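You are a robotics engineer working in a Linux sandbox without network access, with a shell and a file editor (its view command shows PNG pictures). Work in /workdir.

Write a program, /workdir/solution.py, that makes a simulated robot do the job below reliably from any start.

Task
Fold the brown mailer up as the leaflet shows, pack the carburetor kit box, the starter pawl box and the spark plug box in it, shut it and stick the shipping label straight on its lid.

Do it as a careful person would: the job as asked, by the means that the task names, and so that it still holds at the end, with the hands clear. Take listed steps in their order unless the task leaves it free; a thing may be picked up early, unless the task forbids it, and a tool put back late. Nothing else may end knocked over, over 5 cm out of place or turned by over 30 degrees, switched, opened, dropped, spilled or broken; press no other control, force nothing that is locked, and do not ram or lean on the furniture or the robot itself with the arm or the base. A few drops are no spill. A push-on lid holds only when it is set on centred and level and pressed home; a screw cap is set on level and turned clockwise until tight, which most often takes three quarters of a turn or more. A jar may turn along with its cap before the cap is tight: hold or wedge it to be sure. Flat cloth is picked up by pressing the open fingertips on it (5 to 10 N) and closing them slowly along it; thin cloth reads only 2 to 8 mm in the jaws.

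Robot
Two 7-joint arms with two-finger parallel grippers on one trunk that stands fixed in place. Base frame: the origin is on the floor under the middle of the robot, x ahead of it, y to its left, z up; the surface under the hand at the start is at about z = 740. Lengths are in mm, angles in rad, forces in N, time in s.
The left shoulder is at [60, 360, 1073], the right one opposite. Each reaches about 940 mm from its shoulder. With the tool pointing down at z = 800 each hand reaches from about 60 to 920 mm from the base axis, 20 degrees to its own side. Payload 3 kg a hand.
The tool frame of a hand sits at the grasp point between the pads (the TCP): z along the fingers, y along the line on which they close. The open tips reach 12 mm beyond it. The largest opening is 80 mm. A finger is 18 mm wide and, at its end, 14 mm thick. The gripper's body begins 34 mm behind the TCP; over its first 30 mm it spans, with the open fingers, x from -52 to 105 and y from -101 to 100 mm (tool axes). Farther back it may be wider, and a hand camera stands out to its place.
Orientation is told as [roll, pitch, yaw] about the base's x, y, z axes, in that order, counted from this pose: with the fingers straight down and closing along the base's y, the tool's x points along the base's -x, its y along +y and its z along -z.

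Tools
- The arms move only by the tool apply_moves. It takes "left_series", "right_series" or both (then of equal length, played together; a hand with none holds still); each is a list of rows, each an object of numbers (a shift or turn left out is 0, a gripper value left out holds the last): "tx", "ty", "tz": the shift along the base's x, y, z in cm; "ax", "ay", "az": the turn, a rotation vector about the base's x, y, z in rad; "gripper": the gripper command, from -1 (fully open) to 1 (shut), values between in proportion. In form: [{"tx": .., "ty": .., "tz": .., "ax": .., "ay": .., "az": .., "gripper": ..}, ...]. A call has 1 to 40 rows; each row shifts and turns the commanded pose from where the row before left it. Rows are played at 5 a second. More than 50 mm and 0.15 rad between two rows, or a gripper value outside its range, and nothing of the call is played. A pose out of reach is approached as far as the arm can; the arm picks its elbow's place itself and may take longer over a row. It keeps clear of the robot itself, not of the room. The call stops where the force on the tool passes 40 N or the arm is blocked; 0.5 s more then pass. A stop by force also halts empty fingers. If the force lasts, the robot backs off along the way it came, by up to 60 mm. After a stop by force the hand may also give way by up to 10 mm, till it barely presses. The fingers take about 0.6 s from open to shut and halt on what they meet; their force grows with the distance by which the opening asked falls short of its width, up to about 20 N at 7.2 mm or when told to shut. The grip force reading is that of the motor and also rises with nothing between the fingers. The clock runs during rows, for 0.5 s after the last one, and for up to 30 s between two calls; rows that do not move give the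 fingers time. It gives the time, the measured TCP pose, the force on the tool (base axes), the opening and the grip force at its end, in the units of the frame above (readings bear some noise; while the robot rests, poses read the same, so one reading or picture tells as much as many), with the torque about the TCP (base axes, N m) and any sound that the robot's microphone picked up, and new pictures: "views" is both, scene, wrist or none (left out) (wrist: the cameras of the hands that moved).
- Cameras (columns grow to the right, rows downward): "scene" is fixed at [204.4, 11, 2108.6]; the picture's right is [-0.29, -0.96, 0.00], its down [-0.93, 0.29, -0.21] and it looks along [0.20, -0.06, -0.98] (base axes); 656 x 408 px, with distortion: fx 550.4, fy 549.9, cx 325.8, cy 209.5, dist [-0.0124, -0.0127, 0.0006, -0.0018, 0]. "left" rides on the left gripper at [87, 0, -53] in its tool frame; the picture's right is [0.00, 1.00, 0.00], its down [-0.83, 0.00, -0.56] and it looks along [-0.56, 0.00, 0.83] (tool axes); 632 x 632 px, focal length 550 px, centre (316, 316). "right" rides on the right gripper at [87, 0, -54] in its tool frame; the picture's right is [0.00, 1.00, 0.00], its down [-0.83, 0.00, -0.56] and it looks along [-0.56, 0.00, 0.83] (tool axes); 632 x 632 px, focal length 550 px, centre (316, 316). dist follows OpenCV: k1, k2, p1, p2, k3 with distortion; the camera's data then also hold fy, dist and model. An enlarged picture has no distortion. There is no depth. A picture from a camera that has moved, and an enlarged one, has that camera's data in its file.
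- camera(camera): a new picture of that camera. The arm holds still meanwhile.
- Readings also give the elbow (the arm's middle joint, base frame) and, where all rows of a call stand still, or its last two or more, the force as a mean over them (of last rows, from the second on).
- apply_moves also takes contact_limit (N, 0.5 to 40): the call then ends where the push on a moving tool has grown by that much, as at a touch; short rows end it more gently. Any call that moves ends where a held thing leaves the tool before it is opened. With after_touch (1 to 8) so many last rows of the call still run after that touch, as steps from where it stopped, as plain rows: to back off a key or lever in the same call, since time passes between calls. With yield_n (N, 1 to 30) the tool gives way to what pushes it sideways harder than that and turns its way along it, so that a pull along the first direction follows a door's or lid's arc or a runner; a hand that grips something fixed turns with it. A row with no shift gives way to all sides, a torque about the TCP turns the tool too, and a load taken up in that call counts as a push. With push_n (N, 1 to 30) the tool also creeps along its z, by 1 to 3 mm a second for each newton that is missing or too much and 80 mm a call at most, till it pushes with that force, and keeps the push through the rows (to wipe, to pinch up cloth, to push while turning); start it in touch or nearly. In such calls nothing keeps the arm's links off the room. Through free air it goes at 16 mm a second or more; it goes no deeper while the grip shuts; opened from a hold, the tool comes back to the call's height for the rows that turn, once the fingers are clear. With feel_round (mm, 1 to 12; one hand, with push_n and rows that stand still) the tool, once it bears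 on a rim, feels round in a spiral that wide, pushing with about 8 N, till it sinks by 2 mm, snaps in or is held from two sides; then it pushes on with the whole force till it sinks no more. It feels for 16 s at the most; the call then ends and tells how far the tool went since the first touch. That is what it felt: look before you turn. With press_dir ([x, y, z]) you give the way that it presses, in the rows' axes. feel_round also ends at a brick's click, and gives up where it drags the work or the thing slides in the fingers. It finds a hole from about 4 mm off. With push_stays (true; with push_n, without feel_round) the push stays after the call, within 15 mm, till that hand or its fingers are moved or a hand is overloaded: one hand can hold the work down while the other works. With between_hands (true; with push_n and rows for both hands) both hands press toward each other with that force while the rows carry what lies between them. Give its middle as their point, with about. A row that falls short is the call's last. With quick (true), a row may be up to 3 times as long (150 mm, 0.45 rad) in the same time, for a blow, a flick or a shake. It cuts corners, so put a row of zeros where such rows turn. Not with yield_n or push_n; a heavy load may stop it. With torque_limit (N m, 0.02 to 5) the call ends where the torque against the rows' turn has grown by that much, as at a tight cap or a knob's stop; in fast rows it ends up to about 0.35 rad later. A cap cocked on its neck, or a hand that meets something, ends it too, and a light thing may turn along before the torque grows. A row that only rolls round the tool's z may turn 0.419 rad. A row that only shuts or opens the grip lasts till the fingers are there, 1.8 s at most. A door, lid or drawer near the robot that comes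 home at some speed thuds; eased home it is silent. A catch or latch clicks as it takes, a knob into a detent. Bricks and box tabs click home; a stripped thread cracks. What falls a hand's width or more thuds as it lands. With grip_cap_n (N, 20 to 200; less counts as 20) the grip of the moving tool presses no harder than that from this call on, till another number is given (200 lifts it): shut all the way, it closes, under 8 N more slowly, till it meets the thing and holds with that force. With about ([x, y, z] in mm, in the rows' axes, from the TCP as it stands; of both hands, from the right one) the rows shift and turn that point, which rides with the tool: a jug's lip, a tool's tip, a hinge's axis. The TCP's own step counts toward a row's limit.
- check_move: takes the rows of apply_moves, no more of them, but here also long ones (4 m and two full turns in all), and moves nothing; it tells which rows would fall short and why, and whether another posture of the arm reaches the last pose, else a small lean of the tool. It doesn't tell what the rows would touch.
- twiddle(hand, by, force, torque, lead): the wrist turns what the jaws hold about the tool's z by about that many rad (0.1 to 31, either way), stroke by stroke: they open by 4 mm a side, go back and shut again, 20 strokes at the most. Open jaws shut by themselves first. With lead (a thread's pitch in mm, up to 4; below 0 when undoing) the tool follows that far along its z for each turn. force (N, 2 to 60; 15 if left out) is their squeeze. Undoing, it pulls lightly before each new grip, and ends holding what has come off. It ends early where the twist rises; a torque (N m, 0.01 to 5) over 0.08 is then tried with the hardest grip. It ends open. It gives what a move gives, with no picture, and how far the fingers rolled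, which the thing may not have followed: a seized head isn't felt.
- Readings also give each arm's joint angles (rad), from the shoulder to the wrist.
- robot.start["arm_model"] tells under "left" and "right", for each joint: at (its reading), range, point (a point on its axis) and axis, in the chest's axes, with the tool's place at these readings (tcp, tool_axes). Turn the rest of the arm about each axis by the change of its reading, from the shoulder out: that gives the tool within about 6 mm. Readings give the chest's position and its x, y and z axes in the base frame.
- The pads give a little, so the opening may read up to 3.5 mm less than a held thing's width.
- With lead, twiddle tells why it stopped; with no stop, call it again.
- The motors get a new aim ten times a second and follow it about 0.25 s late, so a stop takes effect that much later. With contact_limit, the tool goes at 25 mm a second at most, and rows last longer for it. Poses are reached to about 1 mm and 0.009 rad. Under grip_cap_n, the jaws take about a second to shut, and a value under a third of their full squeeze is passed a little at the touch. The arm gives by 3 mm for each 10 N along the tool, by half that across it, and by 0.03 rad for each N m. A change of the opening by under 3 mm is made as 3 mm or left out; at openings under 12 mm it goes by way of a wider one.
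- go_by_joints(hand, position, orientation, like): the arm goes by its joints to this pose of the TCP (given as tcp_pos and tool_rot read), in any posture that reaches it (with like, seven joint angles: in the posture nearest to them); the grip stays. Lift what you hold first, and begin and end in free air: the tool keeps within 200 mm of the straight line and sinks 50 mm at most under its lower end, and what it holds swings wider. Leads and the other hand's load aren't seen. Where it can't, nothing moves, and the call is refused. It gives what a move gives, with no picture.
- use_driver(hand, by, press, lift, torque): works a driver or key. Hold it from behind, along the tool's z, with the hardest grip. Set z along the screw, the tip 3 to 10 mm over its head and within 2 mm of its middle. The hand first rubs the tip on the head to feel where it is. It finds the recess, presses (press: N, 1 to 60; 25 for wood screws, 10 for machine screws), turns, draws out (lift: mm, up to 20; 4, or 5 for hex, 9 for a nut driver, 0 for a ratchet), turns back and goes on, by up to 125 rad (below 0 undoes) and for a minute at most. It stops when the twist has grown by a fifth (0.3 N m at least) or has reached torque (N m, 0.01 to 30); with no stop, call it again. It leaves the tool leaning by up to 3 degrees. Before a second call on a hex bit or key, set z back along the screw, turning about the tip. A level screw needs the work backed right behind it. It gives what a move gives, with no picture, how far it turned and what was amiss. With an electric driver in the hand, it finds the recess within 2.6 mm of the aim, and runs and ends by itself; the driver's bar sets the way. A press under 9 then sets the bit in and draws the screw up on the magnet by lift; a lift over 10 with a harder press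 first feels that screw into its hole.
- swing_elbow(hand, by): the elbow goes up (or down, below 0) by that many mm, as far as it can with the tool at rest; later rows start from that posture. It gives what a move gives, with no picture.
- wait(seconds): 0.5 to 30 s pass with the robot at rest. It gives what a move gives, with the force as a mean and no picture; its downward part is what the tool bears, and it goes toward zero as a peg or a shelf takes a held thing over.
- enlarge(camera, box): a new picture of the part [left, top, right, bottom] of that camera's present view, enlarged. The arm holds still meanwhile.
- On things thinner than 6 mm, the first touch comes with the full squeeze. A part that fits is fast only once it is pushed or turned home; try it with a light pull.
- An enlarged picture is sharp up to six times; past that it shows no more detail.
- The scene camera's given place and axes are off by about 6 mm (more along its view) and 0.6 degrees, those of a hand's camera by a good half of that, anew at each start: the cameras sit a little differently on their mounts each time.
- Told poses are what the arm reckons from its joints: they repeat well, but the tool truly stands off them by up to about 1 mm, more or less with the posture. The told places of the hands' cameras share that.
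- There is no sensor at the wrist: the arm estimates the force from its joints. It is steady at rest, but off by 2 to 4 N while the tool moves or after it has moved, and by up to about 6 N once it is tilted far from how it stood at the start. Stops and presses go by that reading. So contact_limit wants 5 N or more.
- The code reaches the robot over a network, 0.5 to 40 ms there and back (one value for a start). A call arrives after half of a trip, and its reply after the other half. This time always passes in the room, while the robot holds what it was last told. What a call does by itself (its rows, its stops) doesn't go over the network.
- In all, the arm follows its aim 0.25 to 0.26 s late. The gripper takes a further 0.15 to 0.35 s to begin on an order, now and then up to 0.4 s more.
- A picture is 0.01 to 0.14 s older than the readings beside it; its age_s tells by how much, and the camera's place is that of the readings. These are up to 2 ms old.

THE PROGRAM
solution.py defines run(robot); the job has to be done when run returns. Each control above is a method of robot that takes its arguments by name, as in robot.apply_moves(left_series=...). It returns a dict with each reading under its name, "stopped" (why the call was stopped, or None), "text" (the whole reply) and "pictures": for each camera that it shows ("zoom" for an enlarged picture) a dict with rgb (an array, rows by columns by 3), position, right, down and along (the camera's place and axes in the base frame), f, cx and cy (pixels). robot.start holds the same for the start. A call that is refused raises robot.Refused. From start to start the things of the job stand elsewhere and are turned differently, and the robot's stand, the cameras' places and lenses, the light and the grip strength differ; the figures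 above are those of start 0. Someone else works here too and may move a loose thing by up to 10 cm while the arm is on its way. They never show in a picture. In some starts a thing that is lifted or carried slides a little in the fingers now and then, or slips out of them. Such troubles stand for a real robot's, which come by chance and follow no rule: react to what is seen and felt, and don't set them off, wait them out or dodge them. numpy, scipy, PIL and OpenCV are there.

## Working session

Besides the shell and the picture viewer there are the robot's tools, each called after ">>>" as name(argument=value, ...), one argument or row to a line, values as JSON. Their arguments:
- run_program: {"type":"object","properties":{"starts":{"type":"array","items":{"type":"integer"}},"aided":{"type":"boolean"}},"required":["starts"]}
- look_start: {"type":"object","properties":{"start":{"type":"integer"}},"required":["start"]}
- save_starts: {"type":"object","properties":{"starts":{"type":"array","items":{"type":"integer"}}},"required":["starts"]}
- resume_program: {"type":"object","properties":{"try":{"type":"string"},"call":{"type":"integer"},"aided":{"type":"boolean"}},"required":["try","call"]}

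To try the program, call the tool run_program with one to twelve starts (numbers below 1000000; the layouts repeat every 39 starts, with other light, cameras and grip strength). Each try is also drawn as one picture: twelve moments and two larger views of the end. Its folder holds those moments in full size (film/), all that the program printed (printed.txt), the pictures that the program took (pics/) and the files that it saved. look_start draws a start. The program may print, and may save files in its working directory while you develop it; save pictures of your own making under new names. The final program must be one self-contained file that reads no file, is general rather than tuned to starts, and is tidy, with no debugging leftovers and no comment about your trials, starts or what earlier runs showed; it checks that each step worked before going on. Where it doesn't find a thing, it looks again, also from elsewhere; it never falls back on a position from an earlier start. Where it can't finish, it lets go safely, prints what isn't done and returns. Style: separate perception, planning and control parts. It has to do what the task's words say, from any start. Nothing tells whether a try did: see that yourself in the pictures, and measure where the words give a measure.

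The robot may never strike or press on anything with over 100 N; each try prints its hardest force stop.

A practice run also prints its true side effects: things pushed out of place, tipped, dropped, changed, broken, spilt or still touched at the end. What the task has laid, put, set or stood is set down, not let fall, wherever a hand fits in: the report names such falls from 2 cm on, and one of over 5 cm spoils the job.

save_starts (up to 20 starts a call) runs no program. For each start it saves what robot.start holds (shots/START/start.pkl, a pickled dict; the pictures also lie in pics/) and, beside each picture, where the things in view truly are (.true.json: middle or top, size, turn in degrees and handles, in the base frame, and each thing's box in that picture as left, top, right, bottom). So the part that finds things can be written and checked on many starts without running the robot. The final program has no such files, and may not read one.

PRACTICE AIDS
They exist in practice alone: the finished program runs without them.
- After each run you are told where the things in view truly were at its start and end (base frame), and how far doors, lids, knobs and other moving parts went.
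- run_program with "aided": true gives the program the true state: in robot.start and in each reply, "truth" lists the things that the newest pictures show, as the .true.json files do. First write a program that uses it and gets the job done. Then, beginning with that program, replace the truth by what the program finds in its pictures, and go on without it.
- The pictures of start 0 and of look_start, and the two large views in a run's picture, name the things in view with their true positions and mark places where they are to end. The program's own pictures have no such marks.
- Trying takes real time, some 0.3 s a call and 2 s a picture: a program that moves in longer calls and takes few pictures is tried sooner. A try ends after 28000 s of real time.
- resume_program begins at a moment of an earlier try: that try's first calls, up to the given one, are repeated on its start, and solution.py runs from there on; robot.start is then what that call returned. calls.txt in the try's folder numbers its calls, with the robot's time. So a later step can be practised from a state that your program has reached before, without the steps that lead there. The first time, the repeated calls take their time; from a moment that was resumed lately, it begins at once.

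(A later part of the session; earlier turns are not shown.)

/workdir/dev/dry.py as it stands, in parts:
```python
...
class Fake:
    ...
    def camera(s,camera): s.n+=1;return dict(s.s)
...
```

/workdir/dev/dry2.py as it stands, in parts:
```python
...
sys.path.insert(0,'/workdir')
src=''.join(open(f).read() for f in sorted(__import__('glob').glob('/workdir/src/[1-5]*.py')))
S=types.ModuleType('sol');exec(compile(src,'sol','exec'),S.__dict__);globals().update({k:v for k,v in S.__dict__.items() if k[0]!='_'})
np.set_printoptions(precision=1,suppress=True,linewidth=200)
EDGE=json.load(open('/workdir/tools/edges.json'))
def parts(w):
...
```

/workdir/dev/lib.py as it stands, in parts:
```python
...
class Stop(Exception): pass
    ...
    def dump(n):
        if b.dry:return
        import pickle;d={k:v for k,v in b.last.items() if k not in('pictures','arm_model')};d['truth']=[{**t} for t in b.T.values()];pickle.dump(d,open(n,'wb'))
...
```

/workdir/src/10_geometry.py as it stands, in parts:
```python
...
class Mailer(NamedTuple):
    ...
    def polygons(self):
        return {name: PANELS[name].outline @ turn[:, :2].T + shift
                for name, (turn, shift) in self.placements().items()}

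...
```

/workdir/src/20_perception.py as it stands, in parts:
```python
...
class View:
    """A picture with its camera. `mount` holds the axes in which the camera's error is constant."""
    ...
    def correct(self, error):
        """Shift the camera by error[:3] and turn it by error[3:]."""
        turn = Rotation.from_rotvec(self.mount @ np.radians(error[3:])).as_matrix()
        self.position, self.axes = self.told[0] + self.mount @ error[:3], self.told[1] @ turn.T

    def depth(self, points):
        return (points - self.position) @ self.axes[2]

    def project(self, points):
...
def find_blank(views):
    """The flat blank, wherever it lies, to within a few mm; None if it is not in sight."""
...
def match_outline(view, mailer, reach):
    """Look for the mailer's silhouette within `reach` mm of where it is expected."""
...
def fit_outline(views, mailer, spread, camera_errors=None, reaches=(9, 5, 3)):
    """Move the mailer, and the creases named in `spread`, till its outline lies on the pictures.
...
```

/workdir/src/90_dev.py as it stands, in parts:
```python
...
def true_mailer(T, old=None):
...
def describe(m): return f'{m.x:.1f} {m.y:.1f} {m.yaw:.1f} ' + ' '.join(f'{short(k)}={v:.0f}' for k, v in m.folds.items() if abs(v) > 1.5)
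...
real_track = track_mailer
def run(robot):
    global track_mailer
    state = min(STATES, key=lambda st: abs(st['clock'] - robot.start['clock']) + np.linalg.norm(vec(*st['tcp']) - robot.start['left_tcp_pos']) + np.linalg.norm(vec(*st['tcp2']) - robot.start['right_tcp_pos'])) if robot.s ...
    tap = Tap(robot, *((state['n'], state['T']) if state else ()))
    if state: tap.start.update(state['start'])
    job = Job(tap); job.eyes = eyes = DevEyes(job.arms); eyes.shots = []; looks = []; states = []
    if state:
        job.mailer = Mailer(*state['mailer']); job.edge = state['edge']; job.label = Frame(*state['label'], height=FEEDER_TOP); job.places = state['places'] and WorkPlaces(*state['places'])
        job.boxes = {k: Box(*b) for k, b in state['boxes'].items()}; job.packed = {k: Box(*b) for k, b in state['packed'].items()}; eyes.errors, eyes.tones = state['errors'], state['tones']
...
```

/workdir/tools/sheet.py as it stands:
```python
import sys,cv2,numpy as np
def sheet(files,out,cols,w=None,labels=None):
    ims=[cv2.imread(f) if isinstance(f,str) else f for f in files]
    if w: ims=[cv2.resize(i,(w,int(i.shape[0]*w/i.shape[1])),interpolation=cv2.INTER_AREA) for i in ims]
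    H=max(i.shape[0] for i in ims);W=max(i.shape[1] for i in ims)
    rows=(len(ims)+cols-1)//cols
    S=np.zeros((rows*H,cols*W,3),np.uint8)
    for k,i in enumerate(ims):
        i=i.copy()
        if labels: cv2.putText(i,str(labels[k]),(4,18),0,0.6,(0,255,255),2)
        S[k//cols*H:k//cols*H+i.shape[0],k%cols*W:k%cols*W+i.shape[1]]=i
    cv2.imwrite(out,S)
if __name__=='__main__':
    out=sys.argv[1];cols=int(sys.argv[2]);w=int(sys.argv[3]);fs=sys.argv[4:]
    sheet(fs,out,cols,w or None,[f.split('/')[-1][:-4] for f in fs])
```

>>> run_program(
  starts=[2,14,19,24,25,27,35],
  aided=true,
)

```text
start 2: the program ran to its end; ended at 50 s after 36 calls; force stops 0; side effects: none; picture: runs/065_start2/film.png
truly, at the start (base frame, mm): brown mailer middle [526.0, -13.0, 741.0], turned -68.0 degrees; carburetor kit box middle [377.0, 276.0, 748.0], turned -76.0 degrees; brown mailer inside top [530.0, -12.0, 743.0], turned -68.0 degrees; starter pawl box middle [704.0, 293.0, 748.0], turned -164.0 degrees; spark plug box middle [547.0, 339.0, 751.0], turned -137.0 degrees; shipping label middle [689.0, -279.0, 815.0], turned -122.0 degrees; brown mailer right wall top middle [590.0, -167.0, 741.0], turned to 0.0 degrees (shut 90.0, open 0.0); brown mailer right outer wall middle [576.0, -134.0, 741.0], turned to 0.0 degrees (shut 90.0, open 0.0); brown mailer right inner wall middle [603.0, -200.0, 741.0], turned to 0.0 degrees (shut 90.0, open 0.0); brown mailer right back ear middle [659.0, -91.0, 741.0], turned to 0.0 degrees (shut 90.0, open 0.0); label feeder middle [717.0, -296.0, 777.0], turned -122.0 degrees; brown mailer back wall middle [613.0, 23.0, 741.0], turned to -0.0 degrees (shut 90.0, open 0.0); brown mailer right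 lid wing middle [742.0, -44.0, 741.0], turned to 0.0 degrees (shut 90.0, open 0.0); brown mailer left inner wall middle [449.0, 174.0, 741.0], turned to 0.0 degrees (shut 90.0, open 0.0); brown mailer front wall middle [440.0, -49.0, 741.0], turned to 0.0 degrees (shut 90.0, open 0.0); brown mailer left wall top middle [463.0, 141.0, 741.0], turned to 0.0 degrees (shut 90.0, open 0.0)
truly, at the end (base frame, mm): brown mailer middle [526.0, -13.0, 741.0], turned -68.0 degrees; carburetor kit box middle [377.0, 276.0, 748.0], turned -76.0 degrees; brown mailer inside top [530.0, -12.0, 743.0], turned -68.0 degrees; starter pawl box middle [704.0, 293.0, 748.0], turned -164.0 degrees; spark plug box middle [547.0, 339.0, 751.0], turned -137.0 degrees; shipping label middle [689.0, -279.0, 815.0], turned -122.0 degrees; label feeder middle [717.0, -296.0, 777.0], turned -122.0 degrees; brown mailer right inner wall middle [603.0, -200.0, 741.0], turned to 0.0 degrees (shut 90.0, open 0.0); brown mailer left inner wall middle [449.0, 174.0, 741.0], turned to 0.0 degrees (shut 90.0, open 0.0); brown mailer right front ear middle [487.0, -162.0, 741.0], turned to -0.0 degrees (shut 90.0, open 0.0); brown mailer right wall top middle [590.0, -167.0, 741.0], turned to 0.0 degrees (shut 90.0, open 0.0); brown mailer left wall top middle [463.0, 141.0, 741.0], turned to 0.0 degrees (shut 90.0, open 0.0); brown mailer left back ear middle [565.0, 135.0, 741.0], turned to 0.0 degrees (shut 90.0, open 0.0); brown mailer right outer wall middle [576.0, -134.0, 741.0], turned to 0.0 degrees (shut 90.0, open 0.0); brown mailer left lid wing middle [657.0, 161.0, 741.0], turned to 0.0 degrees (shut 90.0, open 0.0); brown mailer left outer wall middle [476.0, 108.0, 741.0], turned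 to 0.0 degrees (shut 90.0, open 0.0)
truly, parts that move: brown mailer right wall top turns from 90 (shut) to 0 (open) degrees: 0 at the start, 0 to 0 on the way, 0 at the end; brown mailer right outer wall turns from 90 (shut) to 0 (open) degrees: 0 at the start, 0 to 0 on the way, 0 at the end; brown mailer right inner wall turns from 90 (shut) to 0 (open) degrees: 0 at the start, 0 to 0 on the way, 0 at the end; brown mailer right back ear turns from 90 (shut) to 0 (open) degrees: 0 at the start, 0 to 0 on the way, 0 at the end; brown mailer back wall turns from 90 (shut) to 0 (open) degrees: -0 at the start, -0 to -0 on the way, -0 at the end; brown mailer right lid wing turns from 90 (shut) to 0 (open) degrees: 0 at the start, 0 to 0 on the way, 0 at the end; brown mailer left inner wall turns from 90 (shut) to 0 (open) degrees: 0 at the start, 0 to 0 on the way, 0 at the end; brown mailer front wall turns from 90 (shut) to 0 (open) degrees: 0 at the start, 0 to 0 on the way, 0 at the end
Trying to find the things: the pictures of the blank do not agree
undone ['find the things'] 50s

start 14: the program ran to its end; ended at 50 s after 36 calls; force stops 0; side effects: none; picture: runs/065_start14/film.png
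truly, at the start (base frame, mm): brown mailer middle [474.0, -78.0, 741.0], turned -84.0 degrees; carburetor kit box middle [547.0, 418.0, 748.0], turned 133.0 degrees; brown mailer inside top [478.0, -78.0, 743.0], turned -84.0 degrees; starter pawl box middle [354.0, 226.0, 748.0], turned -28.0 degrees; spark plug box middle [547.0, 274.0, 751.0], turned -97.0 degrees; shipping label middle [474.0, -442.0, 815.0], turned -66.0 degrees; brown mailer right back ear middle [579.0, -190.0, 741.0], turned to 0.0 degrees (shut 90.0, open 0.0); brown mailer right lid wing middle [672.0, -169.0, 741.0], turned to 0.0 degrees (shut 90.0, open 0.0); brown mailer back wall middle [568.0, -68.0, 741.0], turned to -0.0 degrees (shut 90.0, open 0.0); brown mailer lid middle [660.0, -59.0, 741.0], turned to -0.0 degrees (shut 90.0, open 0.0); brown mailer right outer wall middle [488.0, -208.0, 741.0], turned to 0.0 degrees (shut 90.0, open 0.0); brown mailer right wall top middle [491.0, -244.0, 741.0], turned to 0.0 degrees (shut 90.0, open 0.0); brown mailer right inner wall middle [495.0, -279.0, 741.0], turned to 0.0 degrees (shut 90.0, open 0.0); brown mailer left inner wall middle [454.0, 123.0, 741.0], turned to 0.0 degrees (shut 90.0, open 0.0); brown mailer tuck flap middle [748.0, -50.0, 741.0], turned to -0.0 degrees (shut 90.0, open 0.0); brown mailer left wall top middle [457.0, 88.0, 741.0], turned to 0.0 degrees (shut 90.0, open 0.0)
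truly, at the end (base frame, mm): brown mailer middle [474.0, -78.0, 741.0], turned -84.0 degrees; carburetor kit box middle [547.0, 418.0, 748.0], turned 133.0 degrees; brown mailer inside top [478.0, -78.0, 743.0], turned -84.0 degrees; starter pawl box middle [354.0, 226.0, 748.0], turned -28.0 degrees; spark plug box middle [547.0, 274.0, 751.0], turned -97.0 degrees; shipping label middle [474.0, -442.0, 815.0], turned -66.0 degrees; label feeder middle [504.0, -429.0, 777.0], turned -66.0 degrees; brown mailer right inner wall middle [495.0, -279.0, 741.0], turned to 0.0 degrees (shut 90.0, open 0.0); brown mailer right wall top middle [491.0, -244.0, 741.0], turned to 0.0 degrees (shut 90.0, open 0.0); brown mailer right outer wall middle [488.0, -208.0, 741.0], turned to 0.0 degrees (shut 90.0, open 0.0); brown mailer right back ear middle [579.0, -190.0, 741.0], turned to 0.0 degrees (shut 90.0, open 0.0); brown mailer right front ear middle [395.0, -209.0, 741.0], turned to -0.0 degrees (shut 90.0, open 0.0); brown mailer left inner wall middle [454.0, 123.0, 741.0], turned to 0.0 degrees (shut 90.0, open 0.0); brown mailer right lid wing middle [672.0, -169.0, 741.0], turned to 0.0 degrees (shut 90.0, open 0.0); brown mailer left wall top middle [457.0, 88.0, 741.0], turned to 0.0 degrees (shut 90.0, open 0.0); brown mailer back wall middle [568.0, -68.0, 741.0], turned to -0.0 degrees (shut 90.0, open 0.0)
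truly, parts that move: brown mailer right back ear turns from 90 (shut) to 0 (open) degrees: 0 at the start, 0 to 0 on the way, 0 at the end; brown mailer right lid wing turns from 90 (shut) to 0 (open) degrees: 0 at the start, 0 to 0 on the way, 0 at the end; brown mailer back wall turns from 90 (shut) to 0 (open) degrees: -0 at the start, -0 to -0 on the way, -0 at the end; brown mailer lid turns from 90 (shut) to 0 (open) degrees: -0 at the start, -0 to -0 on the way, -0 at the end; brown mailer right outer wall turns from 90 (shut) to 0 (open) degrees: 0 at the start, 0 to 0 on the way, 0 at the end; brown mailer right wall top turns from 90 (shut) to 0 (open) degrees: 0 at the start, 0 to 0 on the way, 0 at the end; brown mailer right inner wall turns from 90 (shut) to 0 (open) degrees: 0 at the start, 0 to 0 on the way, 0 at the end; brown mailer left inner wall turns from 90 (shut) to 0 (open) degrees: 0 at the start, 0 to 0 on the way, 0 at the end
Trying to find the things: the pictures of the blank do not agree
undone ['find the things'] 50s

start 19: the program ran to its end; ended at 50 s after 36 calls; force stops 0; side effects: none; picture: runs/065_start19/film.png
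truly, at the start (base frame, mm): brown mailer middle [637.0, 59.0, 741.0], turned -178.0 degrees; carburetor kit box middle [640.0, 311.0, 748.0], turned 56.0 degrees; brown mailer inside top [637.0, 55.0, 743.0], turned -178.0 degrees; starter pawl box middle [740.0, 338.0, 748.0], turned -146.0 degrees; spark plug box middle [531.0, 309.0, 751.0], turned -118.0 degrees; shipping label middle [668.0, -390.0, 815.0], turned -90.0 degrees; brown mailer right lid wing middle [532.0, -132.0, 741.0], turned to 0.0 degrees (shut 90.0, open 0.0); brown mailer lid middle [644.0, -127.0, 741.0], turned to -0.0 degrees (shut 90.0, open 0.0); brown mailer tuck flap middle [647.0, -216.0, 741.0], turned to -0.0 degrees (shut 90.0, open 0.0); brown mailer right back ear middle [518.0, -38.0, 741.0], turned to 0.0 degrees (shut 90.0, open 0.0); brown mailer back wall middle [640.0, -35.0, 741.0], turned to -0.0 degrees (shut 90.0, open 0.0); brown mailer left lid wing middle [755.0, -124.0, 741.0], turned to 0.0 degrees (shut 90.0, open 0.0); brown mailer right front ear middle [511.0, 148.0, 741.0], turned to -0.0 degrees (shut 90.0, open 0.0); label feeder middle [701.0, -390.0, 777.0], turned -90.0 degrees; brown mailer left back ear middle [763.0, -29.0, 741.0], turned to 0.0 degrees (shut 90.0, open 0.0); brown mailer right outer wall middle [506.0, 55.0, 741.0], turned to 0.0 degrees (shut 90.0, open 0.0)
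truly, at the end (base frame, mm): brown mailer middle [637.0, 59.0, 741.0], turned -178.0 degrees; carburetor kit box middle [640.0, 311.0, 748.0], turned 56.0 degrees; brown mailer inside top [637.0, 55.0, 743.0], turned -178.0 degrees; starter pawl box middle [740.0, 338.0, 748.0], turned -146.0 degrees; spark plug box middle [531.0, 309.0, 751.0], turned -118.0 degrees; shipping label middle [668.0, -390.0, 815.0], turned -90.0 degrees; label feeder middle [701.0, -390.0, 777.0], turned -90.0 degrees; brown mailer tuck flap middle [647.0, -216.0, 741.0], turned to -0.0 degrees (shut 90.0, open 0.0); brown mailer right front ear middle [511.0, 148.0, 741.0], turned to -0.0 degrees (shut 90.0, open 0.0); brown mailer right lid wing middle [532.0, -132.0, 741.0], turned to 0.0 degrees (shut 90.0, open 0.0); brown mailer front wall middle [634.0, 153.0, 741.0], turned to 0.0 degrees (shut 90.0, open 0.0); brown mailer lid middle [644.0, -127.0, 741.0], turned to -0.0 degrees (shut 90.0, open 0.0); brown mailer right outer wall middle [506.0, 55.0, 741.0], turned to 0.0 degrees (shut 90.0, open 0.0); brown mailer right wall top middle [470.0, 53.0, 741.0], turned to 0.0 degrees (shut 90.0, open 0.0); brown mailer left front ear middle [756.0, 156.0, 741.0], turned to -0.0 degrees (shut 90.0, open 0.0); brown mailer right inner wall middle [435.0, 52.0, 741.0], turned to 0.0 degrees (shut 90.0, open 0.0)
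truly, parts that move: brown mailer right lid wing turns from 90 (shut) to 0 (open) degrees: 0 at the start, 0 to 0 on the way, 0 at the end; brown mailer lid turns from 90 (shut) to 0 (open) degrees: -0 at the start, -0 to -0 on the way, -0 at the end; brown mailer tuck flap turns from 90 (shut) to 0 (open) degrees: -0 at the start, -0 to -0 on the way, -0 at the end; brown mailer right back ear turns from 90 (shut) to 0 (open) degrees: 0 at the start, 0 to 0 on the way, 0 at the end; brown mailer back wall turns from 90 (shut) to 0 (open) degrees: -0 at the start, -0 to -0 on the way, -0 at the end; brown mailer left lid wing turns from 90 (shut) to 0 (open) degrees: 0 at the start, 0 to 0 on the way, 0 at the end; brown mailer right front ear turns from 90 (shut) to 0 (open) degrees: -0 at the start, -0 to -0 on the way, -0 at the end; brown mailer left back ear turns from 90 (shut) to 0 (open) degrees: 0 at the start, 0 to 0 on the way, 0 at the end
Trying to find the things: the pictures of the blank do not agree
undone ['find the things'] 50s

start 24: the program ran to its end; ended at 51 s after 36 calls; force stops 0; side effects: none; picture: runs/065_start24/film.png
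truly, at the start (base frame, mm): brown mailer middle [501.0, -9.0, 741.0], turned -89.0 degrees; carburetor kit box middle [618.0, 336.0, 748.0], turned 94.0 degrees; brown mailer inside top [505.0, -9.0, 743.0], turned -89.0 degrees; starter pawl box middle [731.0, 319.0, 748.0], turned 43.0 degrees; spark plug box middle [448.0, 355.0, 751.0], turned -173.0 degrees; shipping label middle [490.0, -388.0, 815.0], turned -67.0 degrees; brown mailer right outer wall middle [504.0, -140.0, 741.0], turned to 0.0 degrees (shut 90.0, open 0.0); brown mailer right back ear middle [596.0, -130.0, 741.0], turned to 0.0 degrees (shut 90.0, open 0.0); brown mailer right wall top middle [505.0, -176.0, 741.0], turned to 0.0 degrees (shut 90.0, open 0.0); brown mailer left inner wall middle [496.0, 193.0, 741.0], turned to 0.0 degrees (shut 90.0, open 0.0); brown mailer right inner wall middle [505.0, -211.0, 741.0], turned to 0.0 degrees (shut 90.0, open 0.0); brown mailer back wall middle [595.0, -7.0, 741.0], turned to -0.0 degrees (shut 90.0, open 0.0); brown mailer left wall top middle [497.0, 158.0, 741.0], turned to 0.0 degrees (shut 90.0, open 0.0); brown mailer right lid wing middle [691.0, -116.0, 741.0], turned to 0.0 degrees (shut 90.0, open 0.0); brown mailer front wall middle [407.0, -11.0, 741.0], turned to 0.0 degrees (shut 90.0, open 0.0); brown mailer left outer wall middle [498.0, 122.0, 741.0], turned to 0.0 degrees (shut 90.0, open 0.0)
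truly, at the end (base frame, mm): brown mailer middle [501.0, -9.0, 741.0], turned -89.0 degrees; carburetor kit box middle [618.0, 336.0, 748.0], turned 94.0 degrees; brown mailer inside top [505.0, -9.0, 743.0], turned -89.0 degrees; starter pawl box middle [731.0, 319.0, 748.0], turned 43.0 degrees; spark plug box middle [448.0, 355.0, 751.0], turned -173.0 degrees; shipping label middle [490.0, -388.0, 815.0], turned -67.0 degrees; label feeder middle [520.0, -376.0, 777.0], turned -67.0 degrees; brown mailer right inner wall middle [505.0, -211.0, 741.0], turned to 0.0 degrees (shut 90.0, open 0.0); brown mailer left inner wall middle [496.0, 193.0, 741.0], turned to 0.0 degrees (shut 90.0, open 0.0); brown mailer right wall top middle [505.0, -176.0, 741.0], turned to 0.0 degrees (shut 90.0, open 0.0); brown mailer left wall top middle [497.0, 158.0, 741.0], turned to 0.0 degrees (shut 90.0, open 0.0); brown mailer right outer wall middle [504.0, -140.0, 741.0], turned to 0.0 degrees (shut 90.0, open 0.0); brown mailer left outer wall middle [498.0, 122.0, 741.0], turned to 0.0 degrees (shut 90.0, open 0.0); brown mailer right back ear middle [596.0, -130.0, 741.0], turned to 0.0 degrees (shut 90.0, open 0.0); brown mailer right front ear middle [411.0, -134.0, 741.0], turned to -0.0 degrees (shut 90.0, open 0.0); brown mailer left back ear middle [591.0, 115.0, 741.0], turned to 0.0 degrees (shut 90.0, open 0.0)
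truly, parts that move: brown mailer right outer wall turns from 90 (shut) to 0 (open) degrees: 0 at the start, 0 to 0 on the way, 0 at the end; brown mailer right back ear turns from 90 (shut) to 0 (open) degrees: 0 at the start, 0 to 0 on the way, 0 at the end; brown mailer right wall top turns from 90 (shut) to 0 (open) degrees: 0 at the start, 0 to 0 on the way, 0 at the end; brown mailer left inner wall turns from 90 (shut) to 0 (open) degrees: 0 at the start, 0 to 0 on the way, 0 at the end; brown mailer right inner wall turns from 90 (shut) to 0 (open) degrees: 0 at the start, 0 to 0 on the way, 0 at the end; brown mailer back wall turns from 90 (shut) to 0 (open) degrees: -0 at the start, -0 to -0 on the way, -0 at the end; brown mailer left wall top turns from 90 (shut) to 0 (open) degrees: 0 at the start, 0 to 0 on the way, 0 at the end; brown mailer right lid wing turns from 90 (shut) to 0 (open) degrees: 0 at the start, 0 to 0 on the way, 0 at the end
Trying to find the things: the pictures of the blank do not agree
undone ['find the things'] 51s

start 25: the program ran to its end; ended at 48 s after 35 calls; force stops 0; side effects: none; picture: runs/065_start25/film.png
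truly, at the start (base frame, mm): brown mailer middle [660.0, -82.0, 741.0], turned 132.0 degrees; carburetor kit box middle [531.0, 203.0, 748.0], turned 73.0 degrees; brown mailer inside top [657.0, -85.0, 743.0], turned 132.0 degrees; starter pawl box middle [887.0, 227.0, 748.0], turned -118.0 degrees; spark plug box middle [639.0, 298.0, 751.0], turned 1.0 degrees; shipping label middle [755.0, -392.0, 815.0], turned -86.0 degrees; brown mailer left lid wing middle [595.0, -290.0, 741.0], turned to 0.0 degrees (shut 90.0, open 0.0); brown mailer lid middle [521.0, -206.0, 741.0], turned to -0.0 degrees (shut 90.0, open 0.0); brown mailer left back ear middle [673.0, -235.0, 741.0], turned to 0.0 degrees (shut 90.0, open 0.0); brown mailer tuck flap middle [455.0, -265.0, 741.0], turned to -0.0 degrees (shut 90.0, open 0.0); brown mailer back wall middle [590.0, -145.0, 741.0], turned to -0.0 degrees (shut 90.0, open 0.0); brown mailer right front ear middle [648.0, 71.0, 741.0], turned to -0.0 degrees (shut 90.0, open 0.0); brown mailer right inner wall middle [525.0, 69.0, 741.0], turned to 0.0 degrees (shut 90.0, open 0.0); label feeder middle [788.0, -390.0, 777.0], turned -86.0 degrees; brown mailer right wall top middle [549.0, 42.0, 741.0], turned to 0.0 degrees (shut 90.0, open 0.0); brown mailer left outer wall middle [748.0, -180.0, 741.0], turned to 0.0 degrees (shut 90.0, open 0.0)
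truly, at the end (base frame, mm): brown mailer middle [660.0, -82.0, 741.0], turned 132.0 degrees; carburetor kit box middle [531.0, 203.0, 748.0], turned 73.0 degrees; brown mailer inside top [657.0, -85.0, 743.0], turned 132.0 degrees; starter pawl box middle [887.0, 227.0, 748.0], turned -118.0 degrees; spark plug box middle [639.0, 298.0, 751.0], turned 1.0 degrees; shipping label middle [755.0, -392.0, 815.0], turned -86.0 degrees; brown mailer left lid wing middle [595.0, -290.0, 741.0], turned to 0.0 degrees (shut 90.0, open 0.0); brown mailer tuck flap middle [455.0, -265.0, 741.0], turned to -0.0 degrees (shut 90.0, open 0.0); brown mailer lid middle [521.0, -206.0, 741.0], turned to -0.0 degrees (shut 90.0, open 0.0); brown mailer left back ear middle [673.0, -235.0, 741.0], turned to 0.0 degrees (shut 90.0, open 0.0); label feeder middle [788.0, -390.0, 777.0], turned -86.0 degrees; brown mailer back wall middle [590.0, -145.0, 741.0], turned to -0.0 degrees (shut 90.0, open 0.0); brown mailer right lid wing middle [447.0, -124.0, 741.0], turned to 0.0 degrees (shut 90.0, open 0.0); brown mailer left outer wall middle [748.0, -180.0, 741.0], turned to 0.0 degrees (shut 90.0, open 0.0); brown mailer left wall top middle [771.0, -206.0, 741.0], turned to 0.0 degrees (shut 90.0, open 0.0); brown mailer right inner wall middle [525.0, 69.0, 741.0], turned to 0.0 degrees (shut 90.0, open 0.0)
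truly, parts that move: brown mailer left lid wing turns from 90 (shut) to 0 (open) degrees: 0 at the start, 0 to 0 on the way, 0 at the end; brown mailer lid turns from 90 (shut) to 0 (open) degrees: -0 at the start, -0 to -0 on the way, -0 at the end; brown mailer left back ear turns from 90 (shut) to 0 (open) degrees: 0 at the start, 0 to 0 on the way, 0 at the end; brown mailer tuck flap turns from 90 (shut) to 0 (open) degrees: -0 at the start, -0 to -0 on the way, -0 at the end; brown mailer back wall turns from 90 (shut) to 0 (open) degrees: -0 at the start, -0 to -0 on the way, -0 at the end; brown mailer right front ear turns from 90 (shut) to 0 (open) degrees: -0 at the start, -0 to -0 on the way, -0 at the end; brown mailer right inner wall turns from 90 (shut) to 0 (open) degrees: 0 at the start, 0 to 0 on the way, 0 at the end; brown mailer right wall top turns from 90 (shut) to 0 (open) degrees: 0 at the start, 0 to 0 on the way, 0 at the end
Trying to find the things: the pictures of the blank do not agree
undone ['find the things'] 48s

start 27: the program ran to its end; ended at 51 s after 36 calls; force stops 0; side effects: none; picture: runs/065_start27/film.png
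truly, at the start (base frame, mm): brown mailer middle [517.0, 25.0, 741.0], turned -79.0 degrees; carburetor kit box middle [511.0, 428.0, 748.0], turned -155.0 degrees; brown mailer inside top [521.0, 26.0, 743.0], turned -79.0 degrees; starter pawl box middle [645.0, 450.0, 748.0], turned -67.0 degrees; spark plug box middle [540.0, 308.0, 751.0], turned -6.0 degrees; shipping label middle [605.0, -290.0, 815.0], turned -98.0 degrees; brown mailer right wall top middle [549.0, -139.0, 741.0], turned to 0.0 degrees (shut 90.0, open 0.0); brown mailer right inner wall middle [556.0, -173.0, 741.0], turned to 0.0 degrees (shut 90.0, open 0.0); brown mailer right outer wall middle [542.0, -104.0, 741.0], turned to 0.0 degrees (shut 90.0, open 0.0); brown mailer right back ear middle [632.0, -77.0, 741.0], turned to 0.0 degrees (shut 90.0, open 0.0); brown mailer right front ear middle [450.0, -113.0, 741.0], turned to -0.0 degrees (shut 90.0, open 0.0); label feeder middle [638.0, -295.0, 777.0], turned -98.0 degrees; brown mailer back wall middle [609.0, 43.0, 741.0], turned to -0.0 degrees (shut 90.0, open 0.0); brown mailer right lid wing middle [722.0, -48.0, 741.0], turned to 0.0 degrees (shut 90.0, open 0.0); brown mailer front wall middle [425.0, 7.0, 741.0], turned to 0.0 degrees (shut 90.0, open 0.0); brown mailer left inner wall middle [477.0, 223.0, 741.0], turned to 0.0 degrees (shut 90.0, open 0.0)
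truly, at the end (base frame, mm): brown mailer middle [517.0, 25.0, 741.0], turned -79.0 degrees; carburetor kit box middle [511.0, 428.0, 748.0], turned -155.0 degrees; brown mailer inside top [521.0, 26.0, 743.0], turned -79.0 degrees; starter pawl box middle [645.0, 450.0, 748.0], turned -67.0 degrees; spark plug box middle [540.0, 308.0, 751.0], turned -6.0 degrees; shipping label middle [605.0, -290.0, 815.0], turned -98.0 degrees; label feeder middle [638.0, -295.0, 777.0], turned -98.0 degrees; brown mailer left inner wall middle [477.0, 223.0, 741.0], turned to 0.0 degrees (shut 90.0, open 0.0); brown mailer left wall top middle [484.0, 189.0, 741.0], turned to 0.0 degrees (shut 90.0, open 0.0); brown mailer right inner wall middle [556.0, -173.0, 741.0], turned to 0.0 degrees (shut 90.0, open 0.0); brown mailer left outer wall middle [491.0, 153.0, 741.0], turned to 0.0 degrees (shut 90.0, open 0.0); brown mailer left back ear middle [584.0, 163.0, 741.0], turned to 0.0 degrees (shut 90.0, open 0.0); brown mailer right wall top middle [549.0, -139.0, 741.0], turned to 0.0 degrees (shut 90.0, open 0.0); brown mailer left lid wing middle [679.0, 171.0, 741.0], turned to 0.0 degrees (shut 90.0, open 0.0); brown mailer left front ear middle [402.0, 127.0, 741.0], turned to -0.0 degrees (shut 90.0, open 0.0); brown mailer right front ear middle [450.0, -113.0, 741.0], turned to -0.0 degrees (shut 90.0, open 0.0)
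truly, parts that move: brown mailer right wall top turns from 90 (shut) to 0 (open) degrees: 0 at the start, 0 to 0 on the way, 0 at the end; brown mailer right inner wall turns from 90 (shut) to 0 (open) degrees: 0 at the start, 0 to 0 on the way, 0 at the end; brown mailer right outer wall turns from 90 (shut) to 0 (open) degrees: 0 at the start, 0 to 0 on the way, 0 at the end; brown mailer right back ear turns from 90 (shut) to 0 (open) degrees: 0 at the start, 0 to 0 on the way, 0 at the end; brown mailer right front ear turns from 90 (shut) to 0 (open) degrees: -0 at the start, -0 to -0 on the way, -0 at the end; brown mailer back wall turns from 90 (shut) to 0 (open) degrees: -0 at the start, -0 to -0 on the way, -0 at the end; brown mailer right lid wing turns from 90 (shut) to 0 (open) degrees: 0 at the start, 0 to 0 on the way, 0 at the end; brown mailer front wall turns from 90 (shut) to 0 (open) degrees: 0 at the start, 0 to 0 on the way, 0 at the end
Trying to find the things: the pictures of the blank do not agree
undone ['find the things'] 51s

start 35: the program ran to its end; ended at 50 s after 36 calls; force stops 0; side effects: none; picture: runs/065_start35/film.png
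truly, at the start (base frame, mm): brown mailer middle [560.0, -1.0, 741.0], turned -102.0 degrees; carburetor kit box middle [829.0, 172.0, 748.0], turned 40.0 degrees; starter pawl box middle [673.0, 381.0, 748.0], turned 161.0 degrees; spark plug box middle [756.0, 230.0, 751.0], turned -89.0 degrees; shipping label middle [783.0, -345.0, 815.0], turned -95.0 degrees; brown mailer left inner wall middle [602.0, 197.0, 741.0], turned to 0.0 degrees (shut 90.0, open 0.0); brown mailer left wall top middle [595.0, 162.0, 741.0], turned to 0.0 degrees (shut 90.0, open 0.0); label feeder middle [816.0, -348.0, 777.0], turned -95.0 degrees; brown mailer right back ear middle [625.0, -140.0, 741.0], turned to 0.0 degrees (shut 90.0, open 0.0); brown mailer right lid wing middle [720.0, -149.0, 741.0], turned to 0.0 degrees (shut 90.0, open 0.0); brown mailer right inner wall middle [518.0, -199.0, 741.0], turned to 0.0 degrees (shut 90.0, open 0.0); brown mailer left outer wall middle [587.0, 127.0, 741.0], turned to 0.0 degrees (shut 90.0, open 0.0); brown mailer left front ear middle [495.0, 138.0, 741.0], turned to -0.0 degrees (shut 90.0, open 0.0); brown mailer right outer wall middle [533.0, -129.0, 741.0], turned to 0.0 degrees (shut 90.0, open 0.0); brown mailer left back ear middle [676.0, 99.0, 741.0], turned to 0.0 degrees (shut 90.0, open 0.0); brown mailer back wall middle [652.0, -21.0, 741.0], turned to -0.0 degrees (shut 90.0, open 0.0)
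truly, at the end (base frame, mm): brown mailer middle [560.0, -1.0, 741.0], turned -102.0 degrees; carburetor kit box middle [829.0, 172.0, 748.0], turned 40.0 degrees; brown mailer inside top [564.0, -2.0, 743.0], turned -102.0 degrees; starter pawl box middle [673.0, 381.0, 748.0], turned 161.0 degrees; spark plug box middle [756.0, 230.0, 751.0], turned -89.0 degrees; shipping label middle [783.0, -345.0, 815.0], turned -95.0 degrees; brown mailer right inner wall middle [518.0, -199.0, 741.0], turned to 0.0 degrees (shut 90.0, open 0.0); brown mailer left inner wall middle [602.0, 197.0, 741.0], turned to 0.0 degrees (shut 90.0, open 0.0); brown mailer right wall top middle [525.0, -164.0, 741.0], turned to 0.0 degrees (shut 90.0, open 0.0); brown mailer left wall top middle [595.0, 162.0, 741.0], turned to 0.0 degrees (shut 90.0, open 0.0); brown mailer left front ear middle [495.0, 138.0, 741.0], turned to -0.0 degrees (shut 90.0, open 0.0); brown mailer right outer wall middle [533.0, -129.0, 741.0], turned to 0.0 degrees (shut 90.0, open 0.0); brown mailer left outer wall middle [587.0, 127.0, 741.0], turned to 0.0 degrees (shut 90.0, open 0.0); brown mailer right back ear middle [625.0, -140.0, 741.0], turned to 0.0 degrees (shut 90.0, open 0.0); label feeder middle [816.0, -348.0, 777.0], turned -95.0 degrees; brown mailer right front ear middle [444.0, -102.0, 741.0], turned to -0.0 degrees (shut 90.0, open 0.0)
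truly, parts that move: brown mailer left inner wall turns from 90 (shut) to 0 (open) degrees: 0 at the start, 0 to 0 on the way, 0 at the end; brown mailer left wall top turns from 90 (shut) to 0 (open) degrees: 0 at the start, 0 to 0 on the way, 0 at the end; brown mailer right back ear turns from 90 (shut) to 0 (open) degrees: 0 at the start, 0 to 0 on the way, 0 at the end; brown mailer right lid wing turns from 90 (shut) to 0 (open) degrees: 0 at the start, 0 to 0 on the way, 0 at the end; brown mailer right inner wall turns from 90 (shut) to 0 (open) degrees: 0 at the start, 0 to 0 on the way, 0 at the end; brown mailer left outer wall turns from 90 (shut) to 0 (open) degrees: 0 at the start, 0 to 0 on the way, 0 at the end; brown mailer left front ear turns from 90 (shut) to 0 (open) degrees: -0 at the start, -0 to -0 on the way, -0 at the end; brown mailer right outer wall turns from 90 (shut) to 0 (open) degrees: 0 at the start, 0 to 0 on the way, 0 at the end
Trying to find the things: the pictures of the blank do not agree
undone ['find the things'] 50s
```

```bash
cd /workdir; for r in runs/065*; do echo == $r; cut -c1-200 $r/log.txt | tail -n 14; done
```

```text
== runs/065_start14
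#0 0s --- 0 find the things
#28 40s FAILED the pictures of the blank do not agree
== runs/065_start19
#0 0s --- 0 find the things
#28 40s FAILED the pictures of the blank do not agree
== runs/065_start2
#0 0s --- 0 find the things
#28 40s FAILED the pictures of the blank do not agree
== runs/065_start24
#0 0s --- 0 find the things
#28 41s FAILED the pictures of the blank do not agree
== runs/065_start25
#0 0s --- 0 find the things
#27 38s FAILED the pictures of the blank do not agree
== runs/065_start27
#0 0s --- 0 find the things
#28 41s FAILED the pictures of the blank do not agree
== runs/065_start35
#0 0s --- 0 find the things
#28 40s FAILED the pictures of the blank do not agree
```

```bash
cd /workdir; cat > tools/dump.py <<'E'
import sys,pickle,glob,json;sys.path.insert(0,'/workdir');sys.path.insert(0,'/workdir/tools')
exec(''.join(open(f).read() for f in sorted(glob.glob('/workdir/src/[1-5]*.py'))+['/workdir/src/90_dev.py']).replace('def run(','def run_('))
from sheet import sheet
def load(r):return pickle.load(open(f'/workdir/runs/{r}/dump.pkl','rb'))
def mkview(raw,D,errors=None):
    cam,p,mount,sph=raw;rgb=cv2.imdecode(p['rgb'],1)[...,::-1];v=View(cam,{**p,'rgb':rgb},mount,sph);v.tone-=D['tones'][cam];v.rgb=rgb;v.correct((errors or D['errors'])[cam]);return v
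def overlay(v,*ms,w=None):
    im=np.ascontiguousarray(v.rgb[...,::-1]*(.6+.4*v.clear[...,None])).astype(np.uint8)
    for m,c in zip(ms,((0,255,0),(0,0,255),(255,0,0))):
        for P in (m.polygons().values() if m else []):
            if v.depth(P).min()>10:cv2.polylines(im,[np.round(v.project(P)*16).astype(np.int32)],True,c,1,cv2.LINE_AA,4)
    return cv2.resize(im,None,fx=w/max(im.shape),fy=w/max(im.shape),interpolation=cv2.INTER_AREA) if w else im
E
cat > /tmp/t8.py <<'E'
exec(open('/workdir/tools/dump.py').read())
for n in(2,14,19,24,25,27,35):
    D=load(f'065_start{n}');V=[mkview(r,D) for _,r in D['shots']];b=find_blank(V[:3]);err=dict(D['errors'])
    m,f=fit_outline(V,b,{},err,(25,12,6,3,3));T={}
    for t in D['trace']:T.update(t['truth'])
    print(n,describe(b),'|',describe(m),round(f,2),describe(true_mailer(T)),[(v.camera[0],len(k.index),k.expected) for v in V for k in[match_outline(v,m,3)]],D['tones'])
    if n==24:sheet([overlay(v,m,w=400) for v in V],'v/a.png',4)
E
python3 /tmp/t8.py
```

```text
2 525.2 0.6 -66.0  | 526.4 -13.6 -67.3  0.56 526.1 -13.1 -67.6  [('s', 7, 193), ('l', 103, 107), ('r', 78, 81), ('s', 191, 195), ('l', 127, 130), ('s', 6, 131), ('l', 133, 138), ('s', 4, 192), ('r', 124, 126), ('s', 0, 45), ('r', 129, 132), ('s', 5, 103)] {'scene': array([5. , 5.1, 5. ], dtype=float32), 'left': array([5.1, 5.1, 5.1], dtype=float32), 'right': array([5.1, 5.1, 5.1], dtype=float32)}
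14 475.3 -76.3 -84.0  | 473.4 -77.4 -84.2  0.57 474.3 -77.7 -84.2  [('s', 0, 184), ('l', 69, 73), ('r', 138, 139), ('s', 192, 195), ('l', 114, 114), ('s', 0, 62), ('l', 133, 137), ('s', 0, 94), ('r', 120, 120), ('s', 0, 132), ('r', 141, 145), ('s', 0, 159)] {'scene': array([5. , 5. , 4.9], dtype=float32), 'left': array([5.2, 5.2, 5.1], dtype=float32), 'right': array([5.3, 5.2, 5.1], dtype=float32)}
19 617.9 60.0 -178.0  | 637.0 61.2 -178.1  0.52 637.4 59.0 -177.7  [('s', 0, 173), ('l', 84, 87), ('r', 76, 88), ('s', 190, 195), ('l', 143, 147), ('s', 0, 96), ('l', 94, 103), ('s', 0, 41), ('r', 145, 150), ('s', 0, 134), ('r', 93, 99), ('s', 0, 133)] {'scene': array([5.3, 5.3, 5.3], dtype=float32), 'left': array([5.1, 5.1, 5.1], dtype=float32), 'right': array([5.3, 5.3, 5.2], dtype=float32)}
24 495.0 -10.0 -90.0  | 501.7 -9.3 -88.6  0.55 501.0 -9.0 -88.9  [('s', 2, 194), ('l', 87, 91), ('r', 92, 96), ('s', 191, 195), ('l', 121, 121), ('s', 1, 120), ('l', 138, 141), ('s', 2, 147), ('r', 146, 149), ('s', 1, 108), ('r', 148, 152), ('s', 2, 120)] {'scene': array([5.2, 5.1, 5. ], dtype=float32), 'left': array([5.1, 5.1, 5. ], dtype=float32), 'right': array([5.2, 5.2, 5.1], dtype=float32)}
25 659.6 -79.9 132.0  | 660.9 -82.0 131.8  0.55 660.0 -81.9 131.8  [('s', 0, 185), ('l', 64, 64), ('r', 135, 138), ('s', 191, 195), ('l', 123, 126), ('s', 0, 83), ('l', 93, 94), ('s', 0, 116), ('r', 129, 133), ('s', 0, 118), ('r', 114, 116), ('s', 0, 153)] {'scene': array([5.3, 5.2, 5.2], dtype=float32), 'left': array([5.2, 5.1, 5. ], dtype=float32), 'right': array([5.3, 5.2, 5.2], dtype=float32)}
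27 516.3 37.5 -78.0  | 517.5 24.6 -78.9  0.57 517.0 24.8 -78.6  [('s', 2, 194), ('l', 118, 122), ('r', 71, 83), ('s', 191, 195), ('l', 130, 130), ('s', 0, 116), ('l', 138, 141), ('s', 2, 121), ('r', 131, 131), ('s', 3, 108), ('r', 140, 145), ('s', 4, 114)] {'scene': array([5.2, 5.2, 5.1], dtype=float32), 'left': array([5.2, 5.3, 5.2], dtype=float32), 'right': array([5.1, 5.1, 5. ], dtype=float32)}
35 561.3 7.5 -102.0  | 559.1 0.1 -102.1  0.47 560.0 -1.1 -102.1  [('s', 0, 192), ('l', 68, 71), ('r', 61, 89), ('s', 192, 196), ('l', 139, 139), ('s', 0, 156), ('l', 113, 121), ('s', 0, 175), ('r', 121, 123), ('s', 0, 108), ('r', 118, 133), ('s', 0, 56)] {'scene': array([5.3, 5.2, 5.2], dtype=float32), 'left': array([5.3, 5.3, 5.3], dtype=float32), 'right': array([5.3, 5.3, 5.2], dtype=float32)}
```

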